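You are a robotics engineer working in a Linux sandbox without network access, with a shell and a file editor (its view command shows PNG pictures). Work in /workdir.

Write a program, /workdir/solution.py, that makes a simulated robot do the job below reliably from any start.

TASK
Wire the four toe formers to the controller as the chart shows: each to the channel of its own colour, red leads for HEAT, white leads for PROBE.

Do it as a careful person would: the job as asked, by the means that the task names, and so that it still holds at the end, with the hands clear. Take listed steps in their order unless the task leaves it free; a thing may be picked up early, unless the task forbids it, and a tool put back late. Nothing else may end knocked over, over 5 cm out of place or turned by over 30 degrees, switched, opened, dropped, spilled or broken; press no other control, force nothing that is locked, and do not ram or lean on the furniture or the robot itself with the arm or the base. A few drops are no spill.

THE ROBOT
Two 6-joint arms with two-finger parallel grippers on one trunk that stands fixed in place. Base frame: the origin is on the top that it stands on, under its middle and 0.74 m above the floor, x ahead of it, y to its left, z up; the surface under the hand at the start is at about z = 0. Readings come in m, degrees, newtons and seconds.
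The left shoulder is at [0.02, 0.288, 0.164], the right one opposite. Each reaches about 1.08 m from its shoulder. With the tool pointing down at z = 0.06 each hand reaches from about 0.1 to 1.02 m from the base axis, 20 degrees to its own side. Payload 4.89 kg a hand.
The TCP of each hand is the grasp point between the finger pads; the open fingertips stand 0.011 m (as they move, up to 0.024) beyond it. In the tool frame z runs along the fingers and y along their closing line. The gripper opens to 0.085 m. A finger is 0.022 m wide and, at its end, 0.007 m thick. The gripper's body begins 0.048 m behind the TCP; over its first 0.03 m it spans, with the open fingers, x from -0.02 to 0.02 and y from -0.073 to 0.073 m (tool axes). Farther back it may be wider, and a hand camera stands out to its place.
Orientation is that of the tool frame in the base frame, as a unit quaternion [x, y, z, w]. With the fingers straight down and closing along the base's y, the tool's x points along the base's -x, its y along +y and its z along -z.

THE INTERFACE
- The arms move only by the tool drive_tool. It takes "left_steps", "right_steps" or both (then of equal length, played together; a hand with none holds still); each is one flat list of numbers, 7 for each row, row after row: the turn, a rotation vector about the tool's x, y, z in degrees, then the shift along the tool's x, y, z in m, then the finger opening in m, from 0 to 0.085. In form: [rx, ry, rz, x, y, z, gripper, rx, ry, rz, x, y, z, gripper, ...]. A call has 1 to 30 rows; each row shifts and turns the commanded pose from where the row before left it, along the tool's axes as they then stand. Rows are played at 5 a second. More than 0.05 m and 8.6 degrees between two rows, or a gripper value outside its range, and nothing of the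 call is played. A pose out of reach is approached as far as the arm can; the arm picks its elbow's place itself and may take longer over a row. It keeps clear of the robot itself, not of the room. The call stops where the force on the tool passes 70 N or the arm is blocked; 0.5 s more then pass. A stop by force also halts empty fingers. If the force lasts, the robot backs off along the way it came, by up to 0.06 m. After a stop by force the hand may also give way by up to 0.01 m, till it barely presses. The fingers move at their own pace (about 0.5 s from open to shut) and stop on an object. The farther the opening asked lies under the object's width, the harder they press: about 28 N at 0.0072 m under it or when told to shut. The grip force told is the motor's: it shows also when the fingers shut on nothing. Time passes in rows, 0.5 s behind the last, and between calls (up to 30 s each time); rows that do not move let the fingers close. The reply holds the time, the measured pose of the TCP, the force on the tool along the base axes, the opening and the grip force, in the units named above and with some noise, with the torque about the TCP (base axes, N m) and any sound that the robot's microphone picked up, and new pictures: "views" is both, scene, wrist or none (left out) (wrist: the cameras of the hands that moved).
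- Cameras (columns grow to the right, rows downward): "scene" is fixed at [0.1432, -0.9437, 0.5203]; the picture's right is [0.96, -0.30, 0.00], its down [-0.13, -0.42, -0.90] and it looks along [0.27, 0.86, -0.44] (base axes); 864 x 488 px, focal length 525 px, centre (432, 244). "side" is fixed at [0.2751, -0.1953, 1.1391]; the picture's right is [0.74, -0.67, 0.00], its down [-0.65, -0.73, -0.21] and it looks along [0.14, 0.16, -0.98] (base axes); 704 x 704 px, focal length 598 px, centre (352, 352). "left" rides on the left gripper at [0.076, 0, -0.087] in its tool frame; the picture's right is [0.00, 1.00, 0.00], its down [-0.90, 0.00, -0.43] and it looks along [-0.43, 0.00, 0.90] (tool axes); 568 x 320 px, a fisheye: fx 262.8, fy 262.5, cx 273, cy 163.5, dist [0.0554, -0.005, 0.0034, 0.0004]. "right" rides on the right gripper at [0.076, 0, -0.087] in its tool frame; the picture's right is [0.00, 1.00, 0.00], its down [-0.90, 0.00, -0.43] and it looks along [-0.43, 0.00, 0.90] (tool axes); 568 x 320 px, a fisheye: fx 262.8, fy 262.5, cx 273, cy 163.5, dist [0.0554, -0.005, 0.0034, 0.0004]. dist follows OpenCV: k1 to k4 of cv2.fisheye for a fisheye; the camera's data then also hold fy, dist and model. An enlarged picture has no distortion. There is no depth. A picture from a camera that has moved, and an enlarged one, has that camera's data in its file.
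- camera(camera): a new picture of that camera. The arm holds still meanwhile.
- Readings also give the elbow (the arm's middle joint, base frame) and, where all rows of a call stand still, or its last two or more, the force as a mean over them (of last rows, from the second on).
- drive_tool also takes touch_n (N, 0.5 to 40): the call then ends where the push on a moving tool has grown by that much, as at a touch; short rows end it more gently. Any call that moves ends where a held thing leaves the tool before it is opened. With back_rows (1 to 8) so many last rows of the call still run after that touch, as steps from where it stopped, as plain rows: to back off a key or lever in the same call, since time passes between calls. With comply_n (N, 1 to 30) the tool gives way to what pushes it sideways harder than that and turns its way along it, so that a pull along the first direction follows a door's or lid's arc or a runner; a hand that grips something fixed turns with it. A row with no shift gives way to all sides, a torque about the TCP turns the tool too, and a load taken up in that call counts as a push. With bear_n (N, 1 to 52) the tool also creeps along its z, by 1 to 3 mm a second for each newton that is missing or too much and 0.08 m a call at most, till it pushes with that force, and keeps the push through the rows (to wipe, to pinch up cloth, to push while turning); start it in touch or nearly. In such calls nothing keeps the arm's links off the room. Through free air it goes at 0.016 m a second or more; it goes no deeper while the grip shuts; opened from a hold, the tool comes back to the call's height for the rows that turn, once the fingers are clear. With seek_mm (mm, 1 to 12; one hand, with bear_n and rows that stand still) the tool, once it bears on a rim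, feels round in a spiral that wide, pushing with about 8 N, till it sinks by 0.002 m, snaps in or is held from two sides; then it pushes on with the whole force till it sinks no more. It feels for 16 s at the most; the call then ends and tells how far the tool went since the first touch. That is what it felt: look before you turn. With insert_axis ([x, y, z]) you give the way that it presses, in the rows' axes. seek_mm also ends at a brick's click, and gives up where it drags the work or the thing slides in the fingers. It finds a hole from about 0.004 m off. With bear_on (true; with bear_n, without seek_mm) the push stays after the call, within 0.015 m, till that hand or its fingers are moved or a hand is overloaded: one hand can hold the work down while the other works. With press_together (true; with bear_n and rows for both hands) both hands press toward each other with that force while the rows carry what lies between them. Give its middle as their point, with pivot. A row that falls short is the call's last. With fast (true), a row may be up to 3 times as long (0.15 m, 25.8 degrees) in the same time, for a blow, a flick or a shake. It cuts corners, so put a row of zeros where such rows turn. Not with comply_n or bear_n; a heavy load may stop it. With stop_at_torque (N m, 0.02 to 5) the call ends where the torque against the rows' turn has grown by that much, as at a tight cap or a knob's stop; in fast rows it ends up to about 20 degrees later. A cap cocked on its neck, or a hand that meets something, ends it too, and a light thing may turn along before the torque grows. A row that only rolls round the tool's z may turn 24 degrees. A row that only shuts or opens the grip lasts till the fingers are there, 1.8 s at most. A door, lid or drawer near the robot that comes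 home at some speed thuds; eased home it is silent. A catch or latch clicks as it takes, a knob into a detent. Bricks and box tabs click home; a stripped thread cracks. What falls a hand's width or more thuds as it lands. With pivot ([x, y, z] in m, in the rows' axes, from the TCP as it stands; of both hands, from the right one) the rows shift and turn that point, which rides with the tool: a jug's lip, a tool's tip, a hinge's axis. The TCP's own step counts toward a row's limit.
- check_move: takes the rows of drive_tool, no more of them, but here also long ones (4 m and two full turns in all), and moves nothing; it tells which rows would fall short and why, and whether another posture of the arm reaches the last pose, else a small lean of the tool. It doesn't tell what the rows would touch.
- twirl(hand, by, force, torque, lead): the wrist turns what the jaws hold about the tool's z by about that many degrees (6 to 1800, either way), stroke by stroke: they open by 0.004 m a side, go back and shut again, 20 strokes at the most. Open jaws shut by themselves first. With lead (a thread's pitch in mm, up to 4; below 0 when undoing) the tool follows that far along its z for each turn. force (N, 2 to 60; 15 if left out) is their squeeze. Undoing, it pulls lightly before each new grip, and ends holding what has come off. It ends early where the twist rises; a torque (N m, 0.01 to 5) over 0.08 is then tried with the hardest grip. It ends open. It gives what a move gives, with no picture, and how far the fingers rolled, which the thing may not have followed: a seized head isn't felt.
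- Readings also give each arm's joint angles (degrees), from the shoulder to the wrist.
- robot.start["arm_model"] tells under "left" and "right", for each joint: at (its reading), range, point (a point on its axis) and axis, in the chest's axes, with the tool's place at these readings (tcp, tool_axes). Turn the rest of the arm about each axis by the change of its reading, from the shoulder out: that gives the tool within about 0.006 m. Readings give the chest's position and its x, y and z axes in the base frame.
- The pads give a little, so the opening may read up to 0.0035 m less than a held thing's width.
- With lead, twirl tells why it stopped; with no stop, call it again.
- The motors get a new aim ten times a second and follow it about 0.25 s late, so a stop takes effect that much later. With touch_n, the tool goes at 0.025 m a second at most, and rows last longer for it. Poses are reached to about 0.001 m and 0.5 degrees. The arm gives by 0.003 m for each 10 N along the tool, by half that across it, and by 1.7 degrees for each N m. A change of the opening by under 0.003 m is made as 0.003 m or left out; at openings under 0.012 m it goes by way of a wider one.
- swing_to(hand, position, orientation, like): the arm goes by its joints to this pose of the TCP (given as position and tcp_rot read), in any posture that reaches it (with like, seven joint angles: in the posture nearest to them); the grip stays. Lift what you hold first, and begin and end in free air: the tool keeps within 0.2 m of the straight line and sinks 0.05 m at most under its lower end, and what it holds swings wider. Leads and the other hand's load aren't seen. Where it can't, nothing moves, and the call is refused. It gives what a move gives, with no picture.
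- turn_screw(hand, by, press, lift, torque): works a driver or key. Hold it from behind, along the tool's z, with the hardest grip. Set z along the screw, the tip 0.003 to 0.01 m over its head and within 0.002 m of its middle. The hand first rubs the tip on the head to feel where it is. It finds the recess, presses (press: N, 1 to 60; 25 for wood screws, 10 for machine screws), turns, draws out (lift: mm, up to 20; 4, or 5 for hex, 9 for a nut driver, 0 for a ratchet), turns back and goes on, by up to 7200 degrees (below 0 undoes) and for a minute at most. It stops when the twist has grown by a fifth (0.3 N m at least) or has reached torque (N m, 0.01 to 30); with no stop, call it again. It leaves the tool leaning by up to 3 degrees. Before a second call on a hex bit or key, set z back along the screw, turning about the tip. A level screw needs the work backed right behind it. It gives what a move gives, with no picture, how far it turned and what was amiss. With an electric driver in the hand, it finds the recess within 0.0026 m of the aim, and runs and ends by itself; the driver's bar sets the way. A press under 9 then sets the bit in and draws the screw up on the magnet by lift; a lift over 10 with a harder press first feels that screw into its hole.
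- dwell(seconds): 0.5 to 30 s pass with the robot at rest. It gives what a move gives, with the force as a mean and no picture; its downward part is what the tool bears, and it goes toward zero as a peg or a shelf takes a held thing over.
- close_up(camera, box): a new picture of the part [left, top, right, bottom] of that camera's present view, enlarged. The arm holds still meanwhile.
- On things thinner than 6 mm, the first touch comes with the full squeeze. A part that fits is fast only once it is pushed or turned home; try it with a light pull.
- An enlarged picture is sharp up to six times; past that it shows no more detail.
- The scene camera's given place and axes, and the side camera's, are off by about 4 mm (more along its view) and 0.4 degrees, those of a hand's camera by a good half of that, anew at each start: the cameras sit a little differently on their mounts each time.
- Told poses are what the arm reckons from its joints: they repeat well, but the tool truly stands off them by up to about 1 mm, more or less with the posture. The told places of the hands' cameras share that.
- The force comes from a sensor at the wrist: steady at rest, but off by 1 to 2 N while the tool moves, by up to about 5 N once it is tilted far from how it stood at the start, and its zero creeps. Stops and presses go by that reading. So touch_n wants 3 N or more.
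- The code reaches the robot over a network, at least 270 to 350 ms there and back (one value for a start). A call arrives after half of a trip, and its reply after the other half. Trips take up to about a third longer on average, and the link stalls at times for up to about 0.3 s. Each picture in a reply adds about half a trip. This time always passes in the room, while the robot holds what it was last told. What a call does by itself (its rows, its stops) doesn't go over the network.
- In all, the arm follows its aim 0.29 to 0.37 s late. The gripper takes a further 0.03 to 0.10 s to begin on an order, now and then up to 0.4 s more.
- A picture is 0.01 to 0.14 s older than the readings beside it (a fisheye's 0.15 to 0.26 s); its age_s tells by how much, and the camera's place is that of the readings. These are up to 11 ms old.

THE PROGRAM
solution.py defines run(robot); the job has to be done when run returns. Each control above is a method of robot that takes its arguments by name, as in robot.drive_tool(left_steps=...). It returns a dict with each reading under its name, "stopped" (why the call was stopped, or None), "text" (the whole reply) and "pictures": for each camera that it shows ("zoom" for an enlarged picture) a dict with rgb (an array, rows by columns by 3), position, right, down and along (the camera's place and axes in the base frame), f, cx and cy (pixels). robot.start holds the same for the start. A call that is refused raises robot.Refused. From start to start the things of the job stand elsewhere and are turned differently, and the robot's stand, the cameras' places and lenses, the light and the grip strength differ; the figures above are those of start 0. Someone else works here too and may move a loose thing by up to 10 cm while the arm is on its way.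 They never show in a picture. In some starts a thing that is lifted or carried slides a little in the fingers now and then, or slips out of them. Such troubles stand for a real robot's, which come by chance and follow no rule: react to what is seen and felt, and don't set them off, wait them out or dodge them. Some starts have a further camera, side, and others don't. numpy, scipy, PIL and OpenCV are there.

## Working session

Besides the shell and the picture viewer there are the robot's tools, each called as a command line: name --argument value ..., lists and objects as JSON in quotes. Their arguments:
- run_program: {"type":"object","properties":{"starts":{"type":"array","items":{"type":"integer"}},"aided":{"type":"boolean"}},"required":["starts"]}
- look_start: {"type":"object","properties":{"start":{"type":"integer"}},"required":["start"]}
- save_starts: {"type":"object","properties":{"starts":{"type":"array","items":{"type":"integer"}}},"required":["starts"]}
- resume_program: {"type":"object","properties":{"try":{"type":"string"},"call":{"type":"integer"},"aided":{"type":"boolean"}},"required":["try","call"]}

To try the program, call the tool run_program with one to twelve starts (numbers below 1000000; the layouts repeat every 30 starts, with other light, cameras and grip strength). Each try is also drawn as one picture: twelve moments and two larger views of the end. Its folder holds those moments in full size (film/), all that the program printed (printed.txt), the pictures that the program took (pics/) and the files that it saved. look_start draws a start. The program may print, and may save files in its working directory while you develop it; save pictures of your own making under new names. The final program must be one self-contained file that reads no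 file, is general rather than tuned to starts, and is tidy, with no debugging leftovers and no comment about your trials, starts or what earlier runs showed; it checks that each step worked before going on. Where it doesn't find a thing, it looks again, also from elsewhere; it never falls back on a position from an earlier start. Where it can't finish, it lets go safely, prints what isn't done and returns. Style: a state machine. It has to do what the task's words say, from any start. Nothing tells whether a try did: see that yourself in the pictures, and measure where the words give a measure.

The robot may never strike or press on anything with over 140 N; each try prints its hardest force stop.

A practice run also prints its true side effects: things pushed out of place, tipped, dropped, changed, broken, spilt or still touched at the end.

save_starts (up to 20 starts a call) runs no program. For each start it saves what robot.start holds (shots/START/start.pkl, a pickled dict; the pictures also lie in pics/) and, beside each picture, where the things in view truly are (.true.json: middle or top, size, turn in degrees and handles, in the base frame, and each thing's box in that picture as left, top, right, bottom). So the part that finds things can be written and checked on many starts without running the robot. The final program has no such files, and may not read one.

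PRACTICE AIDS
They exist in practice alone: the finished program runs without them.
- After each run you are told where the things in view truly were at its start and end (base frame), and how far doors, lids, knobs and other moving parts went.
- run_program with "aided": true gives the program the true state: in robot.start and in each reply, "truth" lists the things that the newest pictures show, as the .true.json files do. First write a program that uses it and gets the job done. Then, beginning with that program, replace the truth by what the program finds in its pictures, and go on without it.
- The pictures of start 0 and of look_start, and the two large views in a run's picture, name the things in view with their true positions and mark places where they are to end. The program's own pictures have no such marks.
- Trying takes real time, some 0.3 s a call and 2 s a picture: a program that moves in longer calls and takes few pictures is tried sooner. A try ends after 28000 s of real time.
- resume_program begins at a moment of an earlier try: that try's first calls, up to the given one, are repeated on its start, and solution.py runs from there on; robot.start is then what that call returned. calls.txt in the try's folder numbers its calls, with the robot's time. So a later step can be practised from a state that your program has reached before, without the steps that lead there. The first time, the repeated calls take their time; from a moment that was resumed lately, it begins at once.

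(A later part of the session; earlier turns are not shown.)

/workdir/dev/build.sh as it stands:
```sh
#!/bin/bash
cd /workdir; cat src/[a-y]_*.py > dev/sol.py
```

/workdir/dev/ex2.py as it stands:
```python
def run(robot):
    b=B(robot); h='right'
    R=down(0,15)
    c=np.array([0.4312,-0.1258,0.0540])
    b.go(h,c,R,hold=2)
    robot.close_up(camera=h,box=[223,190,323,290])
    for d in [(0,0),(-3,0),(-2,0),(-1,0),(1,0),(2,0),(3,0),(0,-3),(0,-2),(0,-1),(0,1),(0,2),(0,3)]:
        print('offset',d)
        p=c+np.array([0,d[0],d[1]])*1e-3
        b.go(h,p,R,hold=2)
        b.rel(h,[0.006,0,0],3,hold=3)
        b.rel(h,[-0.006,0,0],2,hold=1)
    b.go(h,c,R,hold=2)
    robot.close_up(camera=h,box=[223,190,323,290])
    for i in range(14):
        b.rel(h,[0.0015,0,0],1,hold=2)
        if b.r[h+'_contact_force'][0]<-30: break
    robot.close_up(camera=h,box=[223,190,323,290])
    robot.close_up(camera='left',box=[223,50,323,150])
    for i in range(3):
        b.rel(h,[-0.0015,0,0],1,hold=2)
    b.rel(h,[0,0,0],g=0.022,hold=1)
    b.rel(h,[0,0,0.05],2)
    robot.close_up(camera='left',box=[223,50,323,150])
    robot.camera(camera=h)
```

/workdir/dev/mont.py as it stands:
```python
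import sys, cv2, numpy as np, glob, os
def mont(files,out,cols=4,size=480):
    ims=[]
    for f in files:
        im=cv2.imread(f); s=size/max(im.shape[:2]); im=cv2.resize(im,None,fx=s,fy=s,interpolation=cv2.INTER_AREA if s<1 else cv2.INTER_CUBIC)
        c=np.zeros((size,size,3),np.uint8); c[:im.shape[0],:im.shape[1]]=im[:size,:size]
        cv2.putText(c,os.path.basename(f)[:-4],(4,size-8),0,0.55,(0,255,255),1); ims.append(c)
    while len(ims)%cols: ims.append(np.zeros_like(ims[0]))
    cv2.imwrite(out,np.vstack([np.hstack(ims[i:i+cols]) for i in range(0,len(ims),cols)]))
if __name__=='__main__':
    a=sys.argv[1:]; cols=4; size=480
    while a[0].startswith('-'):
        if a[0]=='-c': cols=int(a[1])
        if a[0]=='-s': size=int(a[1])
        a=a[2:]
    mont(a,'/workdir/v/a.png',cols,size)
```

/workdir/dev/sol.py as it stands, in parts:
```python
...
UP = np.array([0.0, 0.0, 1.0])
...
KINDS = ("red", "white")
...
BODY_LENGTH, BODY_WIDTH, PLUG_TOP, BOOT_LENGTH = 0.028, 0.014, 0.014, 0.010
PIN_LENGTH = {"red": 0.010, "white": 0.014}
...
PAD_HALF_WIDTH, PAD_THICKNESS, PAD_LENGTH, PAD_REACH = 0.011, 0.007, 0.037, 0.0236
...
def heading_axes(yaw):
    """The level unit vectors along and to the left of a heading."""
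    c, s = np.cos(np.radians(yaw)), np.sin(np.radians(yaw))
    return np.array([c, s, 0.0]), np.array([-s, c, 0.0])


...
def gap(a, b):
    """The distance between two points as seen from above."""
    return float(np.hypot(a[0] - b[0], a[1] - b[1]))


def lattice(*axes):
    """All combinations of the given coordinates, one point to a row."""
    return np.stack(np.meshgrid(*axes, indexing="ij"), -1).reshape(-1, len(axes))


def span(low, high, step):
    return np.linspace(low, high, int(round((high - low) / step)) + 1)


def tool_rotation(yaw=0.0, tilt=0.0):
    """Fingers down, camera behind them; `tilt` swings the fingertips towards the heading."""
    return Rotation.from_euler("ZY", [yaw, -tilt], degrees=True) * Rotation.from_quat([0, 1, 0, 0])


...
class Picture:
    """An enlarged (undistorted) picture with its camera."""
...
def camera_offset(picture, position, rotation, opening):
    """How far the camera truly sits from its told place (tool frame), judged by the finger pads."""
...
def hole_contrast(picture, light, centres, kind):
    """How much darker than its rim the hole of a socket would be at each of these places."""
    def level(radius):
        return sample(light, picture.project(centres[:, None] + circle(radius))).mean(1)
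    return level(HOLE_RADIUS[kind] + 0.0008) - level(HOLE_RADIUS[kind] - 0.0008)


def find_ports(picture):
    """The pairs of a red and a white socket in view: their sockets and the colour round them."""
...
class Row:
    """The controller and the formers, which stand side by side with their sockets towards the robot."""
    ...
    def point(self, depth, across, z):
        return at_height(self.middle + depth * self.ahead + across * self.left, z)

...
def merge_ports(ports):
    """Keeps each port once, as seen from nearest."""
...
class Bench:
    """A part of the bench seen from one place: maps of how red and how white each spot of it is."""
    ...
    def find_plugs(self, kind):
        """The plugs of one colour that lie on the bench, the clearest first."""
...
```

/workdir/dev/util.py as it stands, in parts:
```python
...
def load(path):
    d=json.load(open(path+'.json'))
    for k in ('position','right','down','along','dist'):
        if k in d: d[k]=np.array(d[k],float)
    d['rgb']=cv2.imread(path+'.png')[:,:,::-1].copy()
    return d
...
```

```bash
cd /workdir && cat > src/f_arm.py <<'E'


# ---------------------------------------------------------------- arms

@dataclass
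class Pose:
    """Where the hand is: the point between the fingertips, its heading and its tilt."""
    tip: np.ndarray
    yaw: float = 0.0
    tilt: float = 0.0

    @property
    def rotation(self):
        return tool_rotation(self.yaw, self.tilt)

    @property
    def tcp(self):
        return self.tip - self.rotation.apply([0, 0, PAD_REACH])

    def shifted(self, shift):
        return Pose(self.tip + shift, self.yaw, self.tilt)

    def at_height(self, z):
        return Pose(at_height(self.tip, z), self.yaw, self.tilt)

    def hull(self, opening):
        """Points on the outside of the fingers, the gripper and its camera."""
        half = opening / 2
        levels = [(0.0, 0.011, half + 0.007), (0.01, 0.011, half + 0.014), (0.035, 0.014, half + 0.033),
                  (0.065, 0.02, 0.068), (0.10, 0.03, 0.068), (0.12, 0.04, 0.045), (0.17, 0.045, 0.045)]
        local = [lattice([-x, 0, x], [-y, 0, y], [-rise]) for rise, x, y in levels]
        local.append(lattice([0.06, 0.10], [-0.025, 0.025], [-0.095, -0.13]))
        return self.tip + self.rotation.apply(np.concatenate(local))


class Arm:
    """One arm with its gripper and hand camera. It keeps track of the commanded pose."""

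    def __init__(self, robot, name):
        self.robot, self.name, self.reply = robot, name, robot.start
        self.side = 1 if name == "left" else -1
        self.position, self.rotation = self.measured()
        self.opening = 0.085
        self.lens = robot.start["pictures"][name]
        self.eye = self.rotation.inv().apply(self.lens["position"] - self.position)
        self.eye_axes = self.rotation.inv().apply([self.lens[axis] for axis in ("right", "down", "along")])
        self.eye_error = np.zeros(3)

    def reading(self, key):
        return np.array(self.reply[f"{self.name}_{key}"], float)

    def measured(self):
        return self.reading("position"), Rotation.from_quat(self.reading("tcp_rot"))

    @property
    def tip(self):
        position, rotation = self.measured()
        return position + rotation.apply([0, 0, PAD_REACH])

    @property
    def width(self):
        return float(self.reading("grip_width"))

    def rows(self, poses, stride, turn=8.0):
        """The rows that lead through the poses in straight lines."""
        rows, position, rotation = [], self.position, self.rotation
        for pose in poses:
            shift, spin = pose.tcp - position, (rotation.inv() * pose.rotation).as_rotvec()
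            count = int(max(1, np.ceil(np.linalg.norm(shift) / stride), np.ceil(np.degrees(np.linalg.norm(spin)) / turn)))
            for _ in range(count):
                rows.append([*np.degrees(spin / count), *rotation.inv().apply(shift / count), self.opening])
                rotation = rotation * Rotation.from_rotvec(spin / count)
            position = pose.tcp
        return rows

    def still(self, count):
        return [[0, 0, 0, 0, 0, 0, self.opening]] * count

    def steps(self, rows):
        return {f"{self.name}_steps": [float(value) for row in rows for value in row]}

    def drive(self, rows, **options):
        """Plays rows; tells whether they all ran."""
        for first in range(0, len(rows), 30):
            self.reply = self.robot.drive_tool(**self.steps(rows[first:first + 30]), views="none", **options)
            if self.reply["stopped"]:
                self.position, self.rotation = self.measured()
                return False
        return True

    def move(self, *poses, opening=None, stride=0.045, rest=1, **options):
        """Goes through the poses; tells whether the last one was reached."""
        if opening is not None:
            self.opening = opening
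        if not self.drive(self.rows(poses, stride) + self.still(rest), **options):
            return False
        self.position, self.rotation = poses[-1].tcp, poses[-1].rotation
        position, rotation = self.measured()
        if np.linalg.norm(position - self.position) > 0.005 or (rotation.inv() * self.rotation).magnitude() > 0.05:
            self.position, self.rotation = position, rotation
            return False
        return True

    def grip(self, opening):
        self.opening = opening
        self.drive(self.still(2))

    def push(self, direction, force, search):
        """Presses along a direction and feels round for a hole; tells whether a snap was heard."""
        axis = [float(value) for value in self.rotation.inv().apply(direction)]
        self.drive(self.still(2), bear_n=force, seek_mm=search, insert_axis=axis)
        self.position, self.rotation = self.measured()
        return "snap" in self.reply["text"]

    def camera_over(self, point, height, yaw=0.0):
        """The upright pose that puts the hand camera straight above a point."""
        offset = tool_rotation(yaw).apply(self.eye - [0, 0, PAD_REACH])
        return Pose(at_height(point, height) - offset, yaw)

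    def look(self, points):
        """An enlarged picture that just takes in the given points."""
        position, rotation = self.measured()
        q = (np.array(points, float) - position - rotation.apply(self.eye)) @ rotation.apply(self.eye_axes).T
        flat = q[:, :2] / q[:, 2:]
        middle, half = (flat.min(0) + flat.max(0)) / 2, np.ptp(flat, axis=0).max() / 2
        edges = middle + [[-half, 0], [half, 0]]
        radius = np.linalg.norm(edges, axis=1, keepdims=True)
        angle = np.arctan(radius)
        bent = angle * np.polyval([*self.lens["dist"][::-1], 1.0], angle ** 2)
        pixels = edges / radius * bent * self.lens["f"] + [self.lens["cx"], self.lens["cy"]]
        height, width = self.lens["rgb"].shape[:2]
        row = int(np.clip(pixels[:, 1].mean(), 6, height - 6))
        box = [int(max(pixels[0, 0], 0)), row - 5, int(min(pixels[1, 0], width)), row + 5]
        reply = self.robot.close_up(camera=self.name, box=box)
        return Picture(reply["pictures"]["zoom"], rotation.apply(self.eye_error))

    def calibrate(self):
        """Finds where the hand camera truly sits; tells whether the fingers were made out."""
        position, rotation = self.measured()
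        self.eye_error = np.zeros(3)
        picture = self.look(position + rotation.apply([[0, -0.035, 0.015], [0, 0.035, 0.015]]))
        error, contrast = camera_offset(picture, position, rotation, self.opening)
        if contrast > 0.2:
            self.eye_error = error
        return contrast > 0.2
E
cat > dev/e_ins.py <<'E'

# ---- experiment: first plugs with different vertical errors
def run(robot):
    A={1:Arm(robot,'left'),-1:Arm(robot,'right')}; ports=[]
    log=open('log.txt','w')
    def L(*a): print(*a,file=log,flush=True)
    np.set_printoptions(precision=1, suppress=True, linewidth=200)
    for s,a in A.items():
        a.move(Pose(np.array([0.30,-0.03+s*0.2,0.10])),opening=0.03,rest=2); L(a.calibrate(),a.eye_error*1e3)
        a.move(Pose(np.array([0.358,-0.03+s*0.17,0.20]),0,20),rest=2)
        ports+=find_ports(a.look([(0.49,-0.03+s*y,0.034) for y in (-0.07,0.42)]))
        a.move(Pose(np.array([0.37,-0.03+s*0.27,0.40])),rest=2)
    row=Row(merge_ports(ports)); yc=row.middle[1]
    import random
    for s,a in A.items():
        pics=[a.look([(0.1,yc+s*y,0),(0.57,yc+s*y,0),(0.32,yc+s*y-0.2,0),(0.32,yc+s*y+0.2,0)]) for y in (0.05,0.40)]
        ys=sorted([yc-s*0.15,yc+s*0.6]); B=Bench(pics,(0.08,ys[0]),(0.6,ys[1]),0.001,row)
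        for kind in KINDS:
            P=[p for p in B.find_plugs(kind) if p.score>0.8 and s*(p.centre[1]-yc)>0 and p.centre[0]<0.42]
            if not P: continue
            tgt=yc+s*(0.293 if kind=='red' else 0.093)
            sock=min(row.ports,key=lambda q:abs(q.middle[1]-tgt)).sockets[kind]
            p=min(P,key=lambda p:abs(p.centre[1]-sock[1]))
            a.move(a.camera_over(p.centre,0.337,p.yaw),opening=0.022,rest=2)
            C=Bench([a.look([p.centre+[x,y,0] for x in (-0.06,0.06) for y in (-0.06,0.06)])],p.centre-0.06,p.centre+0.06,0.0005,row)
            p=min(C.find_plugs(kind),key=lambda q:gap(q.centre,p.centre))
            g=Pose(at_height(p.at(-0.002),0.0045),p.yaw,12)
            a.move(g.at_height(0.12),g.at_height(0.022),rest=0)
            ok=a.move(g,stride=0.005,touch_n=8); a.grip(0.0)
            off=a.tip-p.centre; ah=heading_axes(p.yaw)[0]; along=off@ah; dz=off[2]
            L(kind,'grasp',ok,a.width,off*1e3,a.reading('contact_force'))
            def at(c): return Pose(c+along*row.ahead+dz*UP,row.yaw,12)
            front=BODY_LENGTH/2+PIN_LENGTH[kind]
            st=at(sock-(front+0.008)*row.ahead)
            a.move(g.at_height(0.065),st.shifted(-0.03*row.ahead).at_height(0.065),st.at_height(0.055),st,stride=0.025,rest=2)
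            pic=a.look([sock+0.012*UP,sock-0.075*row.ahead,sock+0.02*row.left,sock-0.02*row.left])
            near=sock+lattice(span(-0.004,0.004,0.0002),span(-0.004,0.004,0.0002),[0])
            hc=hole_contrast(pic,np.log(pic.rgb[...,0]),near,kind); s2=near[np.argmax(hc)]
            L('hole',(s2-sock)*1e3,round(hc.max(),2),'pose err',(a.tip-st.tip)*1e3,a.reading('contact_force'))
            e=random.choice([0,0,0.003,-0.003,0.0045,-0.0045])
            st2=at(s2-(front+0.004)*row.ahead+e*UP); a.move(st2,rest=0)
            t0=a.reply['time']; snap=a.push(row.ahead,26,6)
            L('e',e*1e3,'snap',snap,'dt %.1f'%(a.reply['time']-t0),'rel seat',(a.tip-at(s2-BODY_LENGTH/2*row.ahead).tip)*1e3,a.reading('contact_force'),a.width,a.reply['stopped'])
            L('   ',[l for l in a.reply['text'].split('\n') if not l.startswith(('left_','right_','time','chest'))])
            a.drive(a.still(2)); L('  after',(a.tip-at(s2-BODY_LENGTH/2*row.ahead).tip)*1e3,a.reading('contact_force'))
            a.grip(0.019); L('  open',(a.tip-at(s2-BODY_LENGTH/2*row.ahead).tip)*1e3,a.reading('contact_force'),a.width)
            a.move(Pose(a.tip+0.07*UP,row.yaw,12),stride=0.02)
        a.move(Pose(np.array([0.37,-0.03+s*0.27,0.40])),rest=2)
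        a.look([(0.25,yc+s*0.2,0),(0.57,yc+s*0.2,0),(0.32,yc,0),(0.32,yc+s*0.4,0)])
E
dev/build.sh && cat dev/sol.py dev/e_ins.py > solution.py && python3 -c "import solution"
```

```text
(no output)
```

run_program --starts '[2,5,9,18]'

```text
start 2: the program ran to its end; ended at 144 s after 66 calls; force stops 0; side effects: none; picture: runs/008_start2/film.png
truly, at the start (base frame, m): red heater lead middle [0.189, 0.294, 0.003]; red heater plug middle [0.291, 0.323, 0.007], turned -87.0 degrees; red heater plug middle [0.293, 0.276, 0.008], turned -88.0 degrees; white probe lead middle [0.226, -0.262, 0.003]; white probe plug middle [0.309, -0.193, 0.007], turned -63.0 degrees; white probe plug middle [0.331, -0.236, 0.007], turned -63.0 degrees; red heater lead middle [0.246, 0.206, 0.003]; red heater plug middle [0.352, 0.196, 0.007], turned -108.0 degrees; red heater plug middle [0.337, 0.151, 0.007], turned -108.0 degrees; white probe lead middle [0.242, -0.031, 0.003]; white probe plug middle [0.345, 0.004, 0.007], turned -84.0 degrees; white probe plug middle [0.35, -0.044, 0.007], turned -84.0 degrees; red heater lead middle [0.264, -0.339, 0.003]; red heater plug middle [0.37, -0.324, 0.007], turned -95.0 degrees; red heater plug middle [0.366, -0.372, 0.007], turned -95.0 degrees; white probe lead middle [0.304, 0.283, 0.003]
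truly, at the end (base frame, m): red heater lead middle [0.189, 0.294, 0.003]; red heater plug middle [0.291, 0.323, 0.007], turned -87.0 degrees; red heater plug middle [0.293, 0.276, 0.008], turned -88.0 degrees; white probe lead middle [0.226, -0.262, 0.003]; white probe plug middle [0.309, -0.193, 0.007], turned -63.0 degrees; white probe plug middle [0.331, -0.236, 0.007], turned -63.0 degrees; red heater lead middle [0.246, 0.206, 0.003]; red heater plug middle [0.352, 0.196, 0.007], turned -108.0 degrees; red heater plug middle [0.337, 0.151, 0.007], turned -108.0 degrees; white probe lead middle [0.329, -0.097, 0.012]; white probe plug middle [0.355, 0.011, 0.007], turned -39.0 degrees; white probe plug middle [0.458, -0.088, 0.034], turned -90.0 degrees; red heater lead middle [0.33, -0.266, 0.014]; red heater plug middle [0.455, -0.26, 0.035], turned -90.0 degrees; red heater plug middle [0.373, -0.37, 0.007], turned -135.0 degrees; white probe lead middle [0.304, 0.283, 0.003]

start 5: the program ran to its end; ended at 137 s after 66 calls; force stops 0; side effects: none; picture: runs/008_start5/film.png
truly, at the start (base frame, m): red heater lead middle [0.307, 0.307, 0.003]; red heater plug middle [0.394, 0.37, 0.007], turned -71.0 degrees; red heater plug middle [0.412, 0.324, 0.007], turned -65.0 degrees; white probe lead middle [0.255, -0.262, 0.003]; white probe plug middle [0.363, -0.247, 0.007], turned -95.0 degrees; white probe plug middle [0.358, -0.295, 0.007], turned -95.0 degrees; red heater lead middle [0.295, 0.149, 0.003]; red heater plug middle [0.4, 0.134, 0.007], turned -112.0 degrees; red heater plug middle [0.383, 0.089, 0.007], turned -112.0 degrees; white probe lead middle [0.312, -0.147, 0.003]; white probe plug middle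 [0.381, -0.064, 0.007], turned -55.0 degrees; white probe plug middle [0.41, -0.102, 0.007], turned -53.0 degrees; red heater lead middle [0.381, -0.486, 0.003]; red heater plug middle [0.458, -0.413, 0.007], turned -60.0 degrees; red heater plug middle [0.482, -0.455, 0.007], turned -60.0 degrees; white probe lead middle [0.291, 0.286, 0.006]
truly, at the end (base frame, m): red heater lead middle [0.331, 0.291, 0.011]; red heater plug middle [0.394, 0.37, 0.007], turned -69.0 degrees; red heater plug middle [0.455, 0.28, 0.035], turned -90.0 degrees; white probe lead middle [0.255, -0.262, 0.003]; white probe plug middle [0.363, -0.247, 0.007], turned -95.0 degrees; white probe plug middle [0.358, -0.295, 0.007], turned -95.0 degrees; red heater lead middle [0.295, 0.149, 0.003]; red heater plug middle [0.4, 0.134, 0.007], turned -112.0 degrees; red heater plug middle [0.383, 0.089, 0.007], turned -112.0 degrees; white probe lead middle [0.333, -0.151, 0.011]; white probe plug middle [0.381, -0.064, 0.007], turned -57.0 degrees; white probe plug middle [0.458, -0.138, 0.034], turned -90.0 degrees; red heater lead middle [0.381, -0.486, 0.003]; red heater plug middle [0.458, -0.413, 0.007], turned -60.0 degrees; red heater plug middle [0.482, -0.455, 0.007], turned -60.0 degrees; white probe lead middle [0.277, 0.256, 0.019]

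start 9: the program ran to its end; ended at 138 s after 66 calls; force stops 0; side effects: none; picture: runs/008_start9/film.png
truly, at the start (base frame, m): red heater lead middle [0.239, 0.256, 0.003]; red heater plug middle [0.35, 0.275, 0.007], turned -84.0 degrees; red heater plug middle [0.333, 0.235, 0.007], turned -87.0 degrees; white probe lead middle [0.285, -0.313, 0.003]; white probe plug middle [0.391, -0.291, 0.007], turned -92.0 degrees; white probe plug middle [0.39, -0.339, 0.007], turned -92.0 degrees; red heater lead middle [0.269, 0.068, 0.003]; red heater plug middle [0.373, 0.082, 0.007], turned -93.0 degrees; red heater plug middle [0.372, 0.042, 0.007], turned -94.0 degrees; white probe lead middle [0.317, -0.138, 0.003]; white probe plug middle [0.421, -0.108, 0.007], turned -87.0 degrees; white probe plug middle [0.423, -0.156, 0.007], turned -87.0 degrees; red heater lead middle [0.382, -0.521, 0.003]; red heater plug middle [0.464, -0.454, 0.007], turned -64.0 degrees; red heater plug middle [0.485, -0.497, 0.007], turned -64.0 degrees; white probe lead middle [0.291, 0.173, 0.003]
truly, at the end (base frame, m): red heater lead middle [0.336, 0.212, 0.013]; red heater plug middle [0.375, 0.306, 0.007], turned -46.0 degrees; red heater plug middle [0.455, 0.23, 0.035], turned -90.0 degrees; white probe lead middle [0.335, -0.231, 0.009]; white probe plug middle [0.458, -0.188, 0.034], turned -90.0 degrees; white probe plug middle [0.396, -0.338, 0.007], turned -129.0 degrees; red heater lead middle [0.27, 0.065, 0.004]; red heater plug middle [0.373, 0.082, 0.007], turned -93.0 degrees; red heater plug middle [0.373, 0.041, 0.007], turned -91.0 degrees; white probe lead middle [0.317, -0.138, 0.003]; white probe plug middle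 [0.421, -0.108, 0.007], turned -87.0 degrees; white probe plug middle [0.423, -0.156, 0.007], turned -87.0 degrees; red heater lead middle [0.382, -0.521, 0.003]; red heater plug middle [0.464, -0.454, 0.007], turned -64.0 degrees; red heater plug middle [0.485, -0.497, 0.007], turned -64.0 degrees; white probe lead middle [0.291, 0.173, 0.003]

start 18: the program ran to its end; ended at 137 s after 66 calls; force stops 0; side effects: none; picture: runs/008_start18/film.png
truly, at the start (base frame, m): red heater lead middle [0.296, 0.355, 0.003]; red heater plug middle [0.393, 0.311, 0.007], turned -128.0 degrees; red heater plug middle [0.363, 0.273, 0.007], turned -128.0 degrees; white probe lead middle [0.239, -0.298, 0.003]; white probe plug middle [0.348, -0.292, 0.007], turned -100.0 degrees; white probe plug middle [0.339, -0.339, 0.007], turned -100.0 degrees; red heater lead middle [0.199, -0.027, 0.003]; red heater plug middle [0.295, 0.019, 0.007], turned -78.0 degrees; red heater plug middle [0.306, -0.028, 0.007], turned -78.0 degrees; white probe lead middle [0.248, -0.114, 0.003]; white probe plug middle [0.355, -0.095, 0.007], turned -93.0 degrees; white probe plug middle [0.352, -0.143, 0.007], turned -93.0 degrees; red heater lead middle [0.278, -0.387, 0.003]; red heater plug middle [0.377, -0.428, 0.007], turned -126.0 degrees; red heater plug middle [0.349, -0.467, 0.007], turned -126.0 degrees; white probe lead middle [0.313, 0.122, 0.003]
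truly, at the end (base frame, m): red heater lead middle [0.337, 0.234, 0.011]; red heater plug middle [0.406, 0.311, 0.007], turned -65.0 degrees; red heater plug middle [0.455, 0.23, 0.035], turned -90.0 degrees; white probe lead middle [0.239, -0.298, 0.003]; white probe plug middle [0.348, -0.292, 0.007], turned -100.0 degrees; white probe plug middle [0.339, -0.339, 0.007], turned -100.0 degrees; red heater lead middle [0.199, -0.027, 0.003]; red heater plug middle [0.295, 0.019, 0.007], turned -78.0 degrees; red heater plug middle [0.306, -0.028, 0.007], turned -78.0 degrees; white probe lead middle [0.329, -0.192, 0.013]; white probe plug middle [0.366, -0.09, 0.007], turned -46.0 degrees; white probe plug middle [0.458, -0.188, 0.034], turned -90.0 degrees; red heater lead middle [0.327, -0.358, 0.013]; red heater plug middle [0.455, -0.36, 0.035], turned -90.0 degrees; red heater plug middle [0.351, -0.468, 0.007], turned -141.0 degrees; white probe lead middle [0.313, 0.122, 0.003]
```

```bash
cd /workdir && for s in 2 5 9 18; do echo == $s; cut -c1-330 runs/008_start$s/log.txt; done | head -c 14000; ls runs/008_start2/pics | head -40
```

```text
== 2
True [-0.5  0.7  1.3]
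True [-0.6 -2.1 -1.5]
red grasp False 0.0 [-2.5 -0.7 78.9] [ 0.1 -0.2  1.1]
hole [-3.8  0.4  0. ] 1.2 pose err [-146.7   -6.6  -26. ] [ 0.1 -0.2  1.1]
e 4.5 snap False dt 13.1 rel seat [66.4 -0.4  4.3] [-0.4  0.1  0.7] 0.0 None
    ["left joints allow a turn about the tool's z of: [160.0, -180.0]"]
  after [66.4 -0.4  4.3] [-0.2  0.2  0.9]
  open [66.4 -0.4  4.3] [-0.2  0.   1. ] 0.0187
white grasp True 0.014 [-2.4  0.2 -1.2] [ 0.6 -0.1  1.3]
hole [-1.   0.8  0. ] 1.04 pose err [-0.2  0.4  0.8] [0.4 0.4 0.7]
e 4.5 snap True dt 8.7 rel seat [1.1 0.1 2.4] [-2.5  0.1 -0.2] 0.014 stopped in row 2 (left hand): it sank and bears again, or is held from two sides; the commanded pose is now the measured one
    ["left joints allow a turn about the tool's z of: [200.0, -150.0]", 'the left tool went since the first touch: [0.0151, -0.0003, -0.0031]', 'heard: snap', 'stopped in row 2 (left hand): it sank and bears again, or is held from two sides; the commanded pose is now the measured one']
  after [1.1 0.1 2.4] [-1.8  0.5  0.1]
  open [1.1 0.1 2.4] [-0.4  0.2  0.5] 0.0187
red grasp True 0.014 [-1.8  0.9 -3.2] [ 0.   0.  -0.2]
hole [-1.2  0.2  0. ] 0.87 pose err [ 0.4  0.4 -0.3] [ 0.3  0.2 -0.4]
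e -3.0 snap True dt 7.5 rel seat [1.1 0.1 2. ] [-2.1  0.1  0.3] 0.014 stopped in row 2 (right hand): it sank and bears again, or is held from two sides; the commanded pose is now the measured one
    ["right joints allow a turn about the tool's z of: [170.0, -180.0]", 'the right tool went since the first touch: [0.0104, -0.0001, 0.0064]', 'heard: snap', 'stopped in row 2 (right hand): it sank and bears again, or is held from two sides; the commanded pose is now the measured one']
  after [1.1 0.1 2. ] [-1.4  0.   0.2]
  open [1.1 0.1 2. ] [-0.3  0.2 -0.2] 0.0187
white grasp True 0.014 [-1.2 -0.4 -2.5] [0.1 0.3 0. ]
hole [-1.4 -0.2  0. ] 1.1 pose err [ 0.6  0.1 -0.3] [-0.1  0.6  0.1]
e -4.5 snap True dt 10.2 rel seat [1.  0.4 2. ] [-2.1  0.1 -0.1] 0.014 stopped in row 2 (right hand): it sank and bears again, or is held from two sides; the commanded pose is now the measured one
    ["right joints allow a turn about the tool's z of: [140.0, -200.0]", 'the right tool went since the first touch: [0.0146, 0.0003, 0.007]', 'heard: snap', 'stopped in row 2 (right hand): it sank and bears again, or is held from two sides; the commanded pose is now the measured one']
  after [1.  0.4 1.9] [-0.9  0.  -0.4]
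  open [1.  0.4 1.9] [-0.1 -0.4 -0.3] 0.0187
== 5
True [-3.   0.6  0.4]
True [ 0.3 -0.2 -0.8]
red grasp True 0.014 [-2.5 -0.1 -2.2] [-0.6 -0.1  0.3]
hole [-1.  0.  0.] 0.96 pose err [-1.   0.9  0.4] [-0.8 -0.3 -0.3]
e -4.5 snap True dt 10.1 rel seat [0.4 0.1 2.6] [-2.5 -0.2 -0.6] 0.014 stopped in row 2 (left hand): it sank and bears again, or is held from two sides; the commanded pose is now the measured one
    ["left joints allow a turn about the tool's z of: [170.0, -170.0]", 'the left tool went since the first touch: [0.0104, -0.0006, 0.0079]', 'heard: snap', 'stopped in row 2 (left hand): it sank and bears again, or is held from two sides; the commanded pose is now the measured one']
  after [0.4 0.1 2.6] [-2.  -0.1 -0.4]
  open [0.4 0.1 2.6] [-0.5  0.  -0.3] 0.0188
white grasp True 0.014 [-2.   0.2 -3.5] [-0.6 -0.8  0.4]
hole [-0.4  0.   0. ] 0.92 pose err [-0.3 -0.2 -1.1] [-0.6 -0.2 -0.3]
e 0.0 snap True dt 5.3 rel seat [-0.4  0.3  1.6] [-2.4 -0.6 -0.5] 0.014 stopped in row 2 (left hand): it sank and bears again, or is held from two sides; the commanded pose is now the measured one
    ["left joints allow a turn about the tool's z of: [200.0, -140.0]", 'the left tool went since the first touch: [0.0141, 0.0003, 0.0026]', 'heard: snap', 'stopped in row 2 (left hand): it sank and bears again, or is held from two sides; the commanded pose is now the measured one']
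  after [-0.4  0.3  1.6] [-1.8 -0.4 -0.5]
  open [-0.4  0.3  1.6] [-0.4 -0.1 -0.7] 0.0188
red grasp True 0.014 [-3.1 -0.5 -2.5] [ 0.6 -0.2  1.1]
hole [0.8 0.6 0. ] 0.84 pose err [-0.4  0.  -0.3] [0.2 0.1 1.2]
e 0.0 snap True dt 5.1 rel seat [-0.3  0.1  2.3] [-2.2 -0.2 -0.1] 0.014 stopped in row 2 (right hand): it sank and bears again, or is held from two sides; the commanded pose is now the measured one
    ["right joints allow a turn about the tool's z of: [170.0, -170.0]", 'the right tool went since the first touch: [0.0092, 0.0002, 0.0023]', 'heard: snap', 'stopped in row 2 (right hand): it sank and bears again, or is held from two sides; the commanded pose is now the measured one']
  after [-0.3  0.1  2.3] [-1.1  0.   0.2]
  open [-0.3  0.1  2.3] [0.1 0.7 0. ] 0.0188
white grasp True 0.014 [-1.6 -1.4 -2.3] [0.4 0.7 1. ]
hole [0.  0.8 0. ] 1.03 pose err [-0.1 -0.1 -0.3] [ 0.  -0.1  0.9]
e -4.5 snap True dt 9.9 rel seat [-0.5 -0.2  2. ] [-1.8  0.9  1. ] 0.014 stopped in row 2 (right hand): it sank and bears again, or is held from two sides; the commanded pose is now the measured one
    ["right joints allow a turn about the tool's z of: [150.0, -190.0]", 'the right tool went since the first touch: [0.0148, -0.0003, 0.007]', 'heard: snap', 'stopped in row 2 (right hand): it sank and bears again, or is held from two sides; the commanded pose is now the measured one']
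  after [-0.4 -0.2  2. ] [0.1 0.7 0.4]
  open [-0.4 -0.2  1.9] [-0.3  0.5  0.6] 0.0188
== 9
True [-3.8  1.7  2.8]
True [-0.3  1.1  0.2]
red grasp True 0.014 [-1.8 -0.  -3. ] [ 1.  -0.1  0.4]
hole [-0.6 -1.2  0. ] 0.92 pose err [-0.3  0.2 -0.3] [0.2 0.3 0.2]
e -4.5 snap True dt 10.0 rel seat [-0.1  0.1  2. ] [-2.  -0.3  0.6] 0.014 stopped in row 2 (left hand): it sank and bears again, or is held from two sides; the commanded pose is now the measured one
    ["left joints allow a turn about the tool's z of: [180.0, -160.0]", 'the left tool went since the first touch: [0.0104, -0.0001, 0.0071]', 'heard: snap', 'stopped in row 2 (left hand): it sank and bears again, or is held from two sides; the commanded pose is now the measured one']
  after [-0.1  0.1  2. ] [-0.5  0.4  0.3]
  open [-0.2  0.1  1.9] [0.2 0.3 0.2] 0.0187
white grasp True 0.014 [-2.   1.2 -3.1] [ 0.4 -0.1  0.4]
hole [-0.2 -1.   0. ] 0.97 pose err [-0.3 -0.5  0.1] [1.2 0.6 0.4]
e 3.0 snap True dt 5.2 rel seat [ 0.3 -0.5  2. ] [-1.8  0.2  0. ] 0.014 stopped in row 2 (left hand): it sank and bears again, or is held from two sides; the commanded pose is now the measured one
    ["left joints allow a turn about the tool's z of: [210.0, -140.0]", 'the left tool went since the first touch: [0.0114, -0.0001, 0.0007]', 'heard: snap', 'stopped in row 2 (left hand): it sank and bears again, or is held from two sides; the commanded pose is now the measured one']
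  after [ 0.3 -0.5  2. ] [-0.5  0.6 -0.5]
  open [ 0.3 -0.5  1.9] [0.1 0.7 0.5] 0.0187
red grasp True 0.014 [-3.8 -0.  -3.5] [-0.2  0.   0. ]
hole [-1.8  0.6  0. ] 0.89 pose err [-1.4 -0.1 -1.3] [0.4 0.2 0.2]
e 0.0 snap True dt 5.8 rel seat [ 1.8 -0.3  1.4] [-2.3  0.4 -0.7] 0.014 stopped in row 2 (right hand): it sank and bears again, or is held from two sides; the commanded pose is now the measured one
    ["right joints allow a turn about the tool's z of: [180.0, -160.0]", 'the right tool went since the first touch: [0.0102, -0.0004, 0.0027]', 'heard: snap', 'stopped in row 2 (right hand): it sank and bears again, or is held from two sides; the commanded pose is now the measured one']
  after [ 1.8 -0.3  1.4] [-0.6 -0.1 -0.2]
  open [ 1.8 -0.4  1.3] [-1.   0.5  0.2] 0.0187
white grasp True 0.014 [-2.1  0.4 -3.1] [-0.1  0.3  0.8]
hole [0.  0.2 0. ] 1.54 pose err [-0.3 -0.3 -0.4] [ 0.1  0.  -0.2]
e 0.0 snap True dt 6.0 rel seat [-0.  -0.6  1.7] [-3.2  0.1  0.4] 0.014 stopped in row 2 (right hand): it sank and bears again, or is held from two sides; the commanded pose is now the measured one
    ["right joints allow a turn about the tool's z of: [160.0, -190.0]", 'the right tool went since the first touch: [0.0143, -0.0007, 0.0023]', 'heard: snap', 'stopped in row 2 (right hand): it sank and bears again, or is held from two sides; the commanded pose is now the measured one']
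  after [-0.  -0.6  1.7] [-1.4 -0.2 -0.1]
  open [-0.  -0.6  1.6] [-0.7  0.3  0.3] 0.0187
== 18
True [0.1 1.5 3.7]
True [-0.9 -0.4 -0.6]
red grasp True 0.014 [-2.3  0.9 -2.8] [ 0.  -0.8  0.3]
hole [-0.2 -1.6  0. ] 0.96 pose err [-0.2 -0.3 -0.5] [ 0.  -0.6  0. ]
e 4.5 snap True dt 5.9 rel seat [-1.5  0.1  2.7] [-2.5 -1.2  0.3] 0.014 stopped in row 2 (left hand): it sank and bears again, or is held from two sides; the commanded pose is now the measured one
    ["left joints allow a turn about the tool's z of: [180.0, -160.0]", 'the left tool went since the first touch: [0.0079, -0.0005, 0.0012]', 'heard: snap', 'stopped in row 2 (left hand): it sank and bears again, or is held from two sides; the commanded pose is now the measured one']
  after [-1.5  0.1  2.7] [-1.5 -0.8  0.1]
  open [-1.5  0.1  2.6] [-0.3 -0.5  0.2] 0.0189
white grasp True 0.014 [-1.3  0.2 -2.2] [ 0.3 -0.6  0.5]
hole [-0.8 -0.4  0. ] 0.92 pose err [ 0.7  0.3 -0.2] [-0.2 -0.5  0.3]
e -4.5 snap True dt 10.1 rel seat [-0.2 -0.2  1.8] [-2.  -0.5  0.6] 0.014 stopped in row 2 (left hand): it sank and bears again, or is held from two sides; the commanded pose is now the measured one
    ["left joints allow a turn about the tool's z of: [210.0, -140.0]", 'the left tool went since the first touch: [0.0149, -0.0011, 0.0067]', 'heard: snap', 'stopped in row 2 (left hand): it sank and bears again, or is held from two sides; the commanded pose is now the measured one']
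  after [-0.3 -0.2  1.8] [-1.3 -0.4  0.2]
  open [-0.3 -0.2  1.8] [-0.1 -0.3  0.2] 0.0189
red grasp True 0.014 [-1.4  1.7 -2.9] [ 0.8 -0.2 -0.4]
hole [ 0.  -0.2  0. ] 0.88 pose err [-0.3  0.7  0.2] [ 0.1 -0.7 -1.6]
e -3.0 snap True dt 6.9 rel seat [-1.8  0.1  1.8] [-1.7 -2.1 -1. ] 0.014 stopped in row 2 (right hand): it sank and bears again, or is held from two sides; the commanded pose is now the measured one
    ["right joints allow a turn about the tool's z of: [180.0, -160.0]", 'the right tool went since the first touch: [0.0106, -0.0005, 0.0058]', 'heard: snap', 'stopped in row 2 (right hand): it sank and bears again, or is held from two sides; the commanded pose is now the measured one']
  after [-1.8  0.1  1.8] [-1.3 -1.  -1. ]
  open [-1.8  0.1  1.8] [ 0.  -0.6 -0.7] 0.0189
white grasp True 0.014 [-2.   0.3 -2.7] [ 0.2 -0.8 -0.1]
hole [-0.4 -1.   0. ] 1.08 pose err [-0.2  0.3 -0.2] [ 0.3 -1.3 -0.9]
e 4.5 snap True dt 6.3 rel seat [-0.4  0.4  1.4] [-1.7 -0.3 -1.8] 0.014 stopped in row 2 (right hand): it sank and bears again, or is held from two sides; the commanded pose is now the measured one
    ["right joints allow a turn about the tool's z of: [160.0, -190.0]", 'the right tool went since the first touch: [0.0153, 0.0009, -0.0022]', 'heard: snap', 'stopped in row 2 (right hand): it sank and bears again, or is held from two sides; the commanded pose is now the measured one']
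  after [-0.4  0.4  1.4] [-1.2 -0.4 -0.4]
  open [-0.4  0.4  1.4] [-0.1 -0.4 -0.4] 0.0189
000_left.json
000_left.png
000_right.json
000_right.png
000_scene.json
000_scene.png
000_side.json
000_side.png
002_zoom.json
002_zoom.png
005_zoom.json
005_zoom.png
009_zoom.json
009_zoom.png
011_zoom.json
011_zoom.png
014_zoom.json
014_zoom.png
015_zoom.json
015_zoom.png
017_zoom.json
017_zoom.png
023_zoom.json
023_zoom.png
033_zoom.json
033_zoom.png
039_zoom.json
039_zoom.png
049_zoom.json
049_zoom.png
050_zoom.json
050_zoom.png
051_zoom.json
051_zoom.png
054_zoom.json
054_zoom.png
061_zoom.json
061_zoom.png
070_zoom.json
070_zoom.png
```

```bash
cd /workdir && ls runs/008_start5/pics/*zoom.png | tr '\n' ' '; python3 dev/mont.py -c 4 -s 420 runs/008_start5/pics/{023,039,061,076}_zoom.png runs/008_start9/pics/{023,039,049,086}_zoom.png 2>&1 | tail -1
```

```text
runs/008_start5/pics/002_zoom.png runs/008_start5/pics/005_zoom.png runs/008_start5/pics/009_zoom.png runs/008_start5/pics/011_zoom.png runs/008_start5/pics/014_zoom.png runs/008_start5/pics/015_zoom.png runs/008_start5/pics/017_zoom.png runs/008_start5/pics/024_zoom.png runs/008_start5/pics/033_zoom.png runs/008_start5/pics/040_zoom.png runs/008_start5/pics/049_zoom.png runs/008_start5/pics/050_zoom.png runs/008_start5/pics/051_zoom.png runs/008_start5/pics/054_zoom.png runs/008_start5/pics/060_zoom.png runs/008_start5/pics/070_zoom.png runs/008_start5/pics/076_zoom.png runs/008_start5/pics/085_zoom.png AttributeError: 'NoneType' object has no attribute 'shape'
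```

```bash
cd /workdir && python3 dev/mont.py -c 4 -s 420 runs/008_start5/pics/{024,040,060,076,049,085}_zoom.png runs/008_start9/pics/{049,085}_zoom.png 2>&1 | tail -1; cat > solution.py <<'E'
E
cat dev/sol.py > solution.py; cat >> solution.py <<'E'

def run(robot):
    log=open('log.txt','w')
    def L(*a): print(*a,file=log,flush=True)
    A={1:Arm(robot,'left'),-1:Arm(robot,'right')}
    for s,a in A.items(): a.move(Pose(np.array([0.37,s*0.27,0.40])),opening=0.022)
    a=A[1]
    def one(poses): 
        rows=a.rows(poses,9,999); return robot.check_move(**a.steps(rows))
    r=one([Pose(np.array([0.29,0.276,0.1]),0,12),Pose(np.array([0.29,0.276,0.0045]),0,12)]); L({k:v for k,v in r.items()})
    r=one([Pose(np.array([0.39,0.276,0.1]),0,12),Pose(np.array([0.39,0.276,0.0045]),0,12)]); L({k:v for k,v in r.items()})
    good=r['text']
    for tilt,yaw in ((12,0),(6,0),(0,0),(-10,0),(12,40),(12,-40)):
        L(tilt,yaw)
        for x in (0.22,0.26,0.30,0.34,0.38):
            o=''
            for y in (0.1,0.15,0.2,0.25,0.3,0.35,0.4,0.45,0.5):
                r=one([Pose(np.array([x,y,0.1]),yaw,tilt),Pose(np.array([x,y,0.0045]),yaw,tilt)])
                o+='#' if 'short' in r['text'] and r['text']!=good else '.'
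            L(x,o)
E
```

```text
(no output)
```

View /workdir/v/a.png

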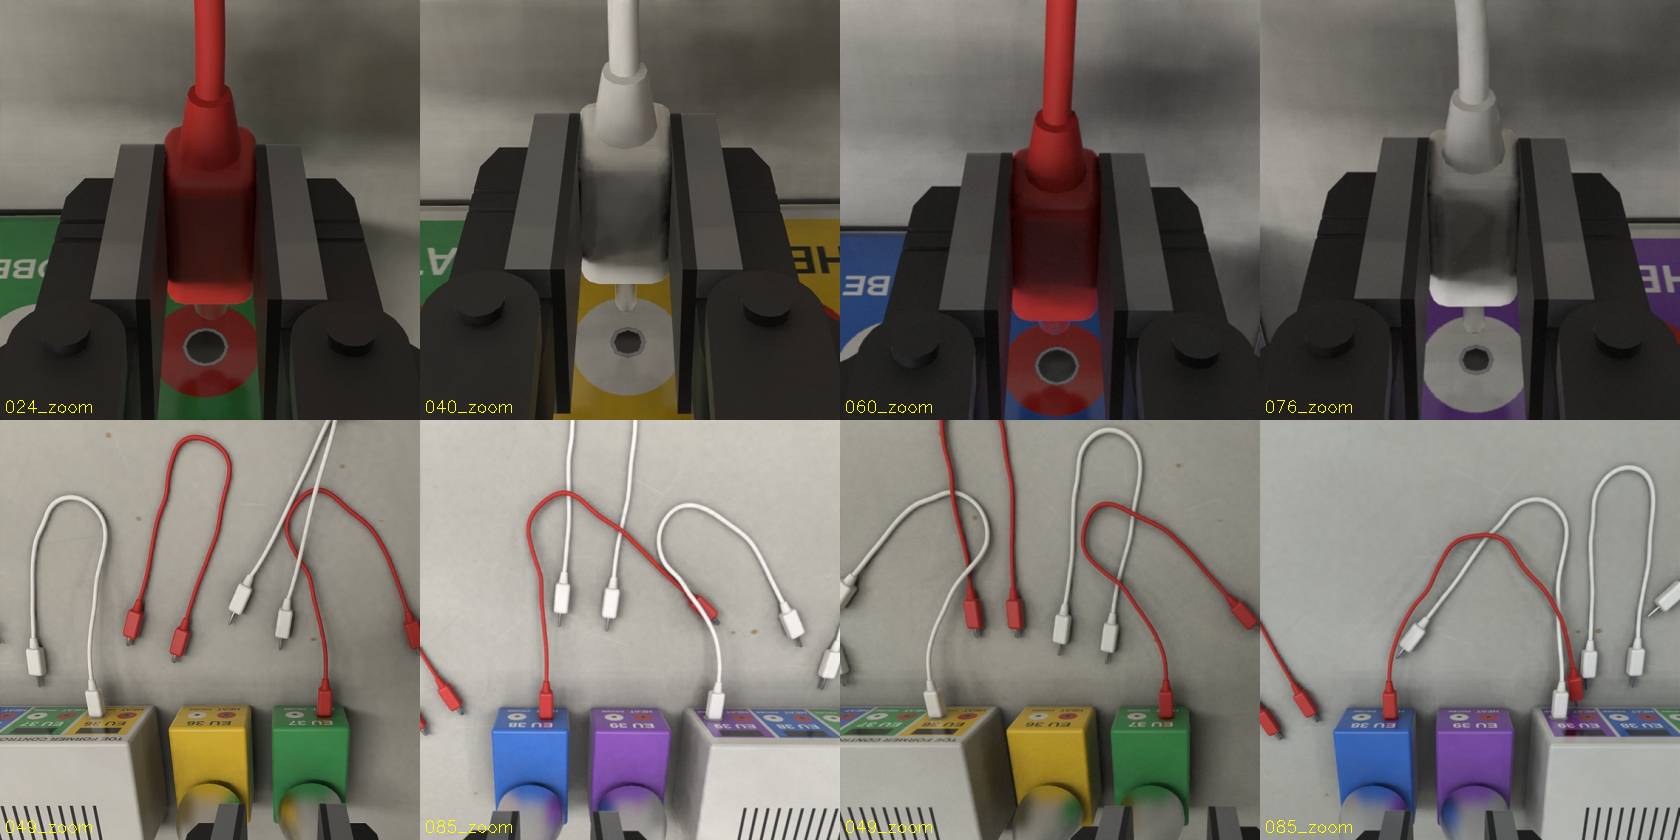

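run_program --starts '[2]'

```text
start 2: the program ran to its end; ended at 115 s after 274 calls; force stops 0; side effects: none; picture: runs/009_start2/film.png
truly, at the start (base frame, m): red heater lead middle [0.189, 0.294, 0.003]; red heater plug middle [0.291, 0.323, 0.007], turned -87.0 degrees; red heater plug middle [0.293, 0.276, 0.008], turned -88.0 degrees; white probe lead middle [0.226, -0.262, 0.003]; white probe plug middle [0.309, -0.193, 0.007], turned -63.0 degrees; white probe plug middle [0.331, -0.236, 0.007], turned -63.0 degrees; red heater lead middle [0.246, 0.206, 0.003]; red heater plug middle [0.352, 0.196, 0.007], turned -108.0 degrees; red heater plug middle [0.337, 0.151, 0.007], turned -108.0 degrees; white probe lead middle [0.242, -0.031, 0.003]; white probe plug middle [0.345, 0.004, 0.007], turned -84.0 degrees; white probe plug middle [0.35, -0.044, 0.007], turned -84.0 degrees; red heater lead middle [0.264, -0.339, 0.003]; red heater plug middle [0.37, -0.324, 0.007], turned -95.0 degrees; red heater plug middle [0.366, -0.372, 0.007], turned -95.0 degrees; white probe lead middle [0.304, 0.283, 0.003]
truly, at the end (base frame, m): red heater lead middle [0.189, 0.294, 0.003]; red heater plug middle [0.291, 0.323, 0.007], turned -87.0 degrees; red heater plug middle [0.293, 0.276, 0.008], turned -88.0 degrees; white probe lead middle [0.226, -0.262, 0.003]; white probe plug middle [0.309, -0.193, 0.007], turned -63.0 degrees; white probe plug middle [0.331, -0.236, 0.007], turned -63.0 degrees; red heater lead middle [0.246, 0.206, 0.003]; red heater plug middle [0.352, 0.196, 0.007], turned -108.0 degrees; red heater plug middle [0.337, 0.151, 0.007], turned -108.0 degrees; white probe lead middle [0.242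, -0.031, 0.003]; white probe plug middle [0.345, 0.004, 0.007], turned -84.0 degrees; white probe plug middle [0.35, -0.044, 0.007], turned -84.0 degrees; red heater lead middle [0.264, -0.339, 0.003]; red heater plug middle [0.37, -0.324, 0.007], turned -95.0 degrees; red heater plug middle [0.366, -0.372, 0.007], turned -95.0 degrees; white probe lead middle [0.304, 0.283, 0.003]
```

```bash
cd /workdir && cut -c1-900 runs/009_start2/log.txt
```

```text
{'stopped': None, 'text': "left hand would fall short: row 2 (row 2: the arm would meet the robot's body; short by 0.049 m and 0.0 degrees; no clear posture reaches the last pose from here; it does with the tool turned by [0.0, 15.0, 0.0] degrees about the base axes)", 'left hand would fall short': "row 2 (row 2: the arm would meet the robot's body; short by 0.049 m and 0.0 degrees; no clear posture reaches the last pose from here; it does with the tool turned by [0.0, 15.0, 0.0] degrees about the base axes)", 'pictures': {}}
{'stopped': None, 'text': 'every row is in reach', 'every row is in reach': '', 'pictures': {}}
12 0
0.22 ..#######
0.26 ...######
0.3 ...######
0.34 ....#####
0.38 .........
6 0
0.22 ...######
0.26 ...######
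0.3 ....#####
0.34 ......#..
0.38 .........
0 0
0.22 ...######
0.26 ....#####
0.3 ......##.
0.34 .........
0.38 .........
-10 0
0.22 ....#####
0.26 .........
0.3 .........
0.34 .........
0.38 .........
12 40
0.22 ...######
0.26 ....#####
0.3 ....#####
0.34 ......###
0.38 .........
12 -40
0.22 ..#######
0.26 ..#######
0.3 ...######
0.34 ....####.
0.38 .........
```

```bash
cd /workdir && python3 - <<'E'
import pickle
d=pickle.load(open('shots/2/start.pkl','rb'))
print([k for k in d]); m=d['arm_model']; print(type(m), list(m)); print(str(m['left'])[:700])
E
```

```text
['stopped', 'text', 'time', 'left_position', 'left_tcp_rot', 'left_contact_force', 'left_wrist_torque', 'left_grip_width', 'left_grip_force', 'left_joint angles', 'left_elbow', 'right_position', 'right_tcp_rot', 'right_contact_force', 'right_wrist_torque', 'right_grip_width', 'right_grip_force', 'right_joint angles', 'right_elbow', 'chest position', 'chest axes', 'pictures', 'arm_model']
<class 'dict'> ['left', 'right']
{'at': [-3.07, -12.03, 0.0, 98.77, 86.74, 89.96, -3.02], 'range': [[-170.0, 170.0], [-95.0, 112.0], [0.0, 0.0], [2.0, 164.0], [-66.0, 273.0], [-170.0, 170.0], [-175.0, 175.0]], 'point': [[0.06, 0.42, 0.0], [0.0674, 0.2822, 0.0], [0.0674, 0.2822, 0.0], [-0.0281, 0.4083, 0.4157], [0.3627, 0.4292, 0.438], [0.3695, 0.3024, 0.438], [0.4694, 0.3077, 0.338]], 'axis': [[0.0, 0.0, -1.0], [-0.0535, 0.9986, 0.0], [0.0, 0.0, 0.0], [-0.0535, 0.9986, 0.0], [0.0535, -0.9986, 0.0], [0.9986, 0.0535, 0.0], [-0.0001, 0.0007, 1.0]], 'slides': [False, False, False, False, False, False, False], 'tcp': [0.4694, 0.3076, 0.1959], 'tool_axes': [[-1.0, -0.0008, -0.0001], [-0.0008, 1.0, -0.0007], [0.0001, -0.0007, -1.0
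```

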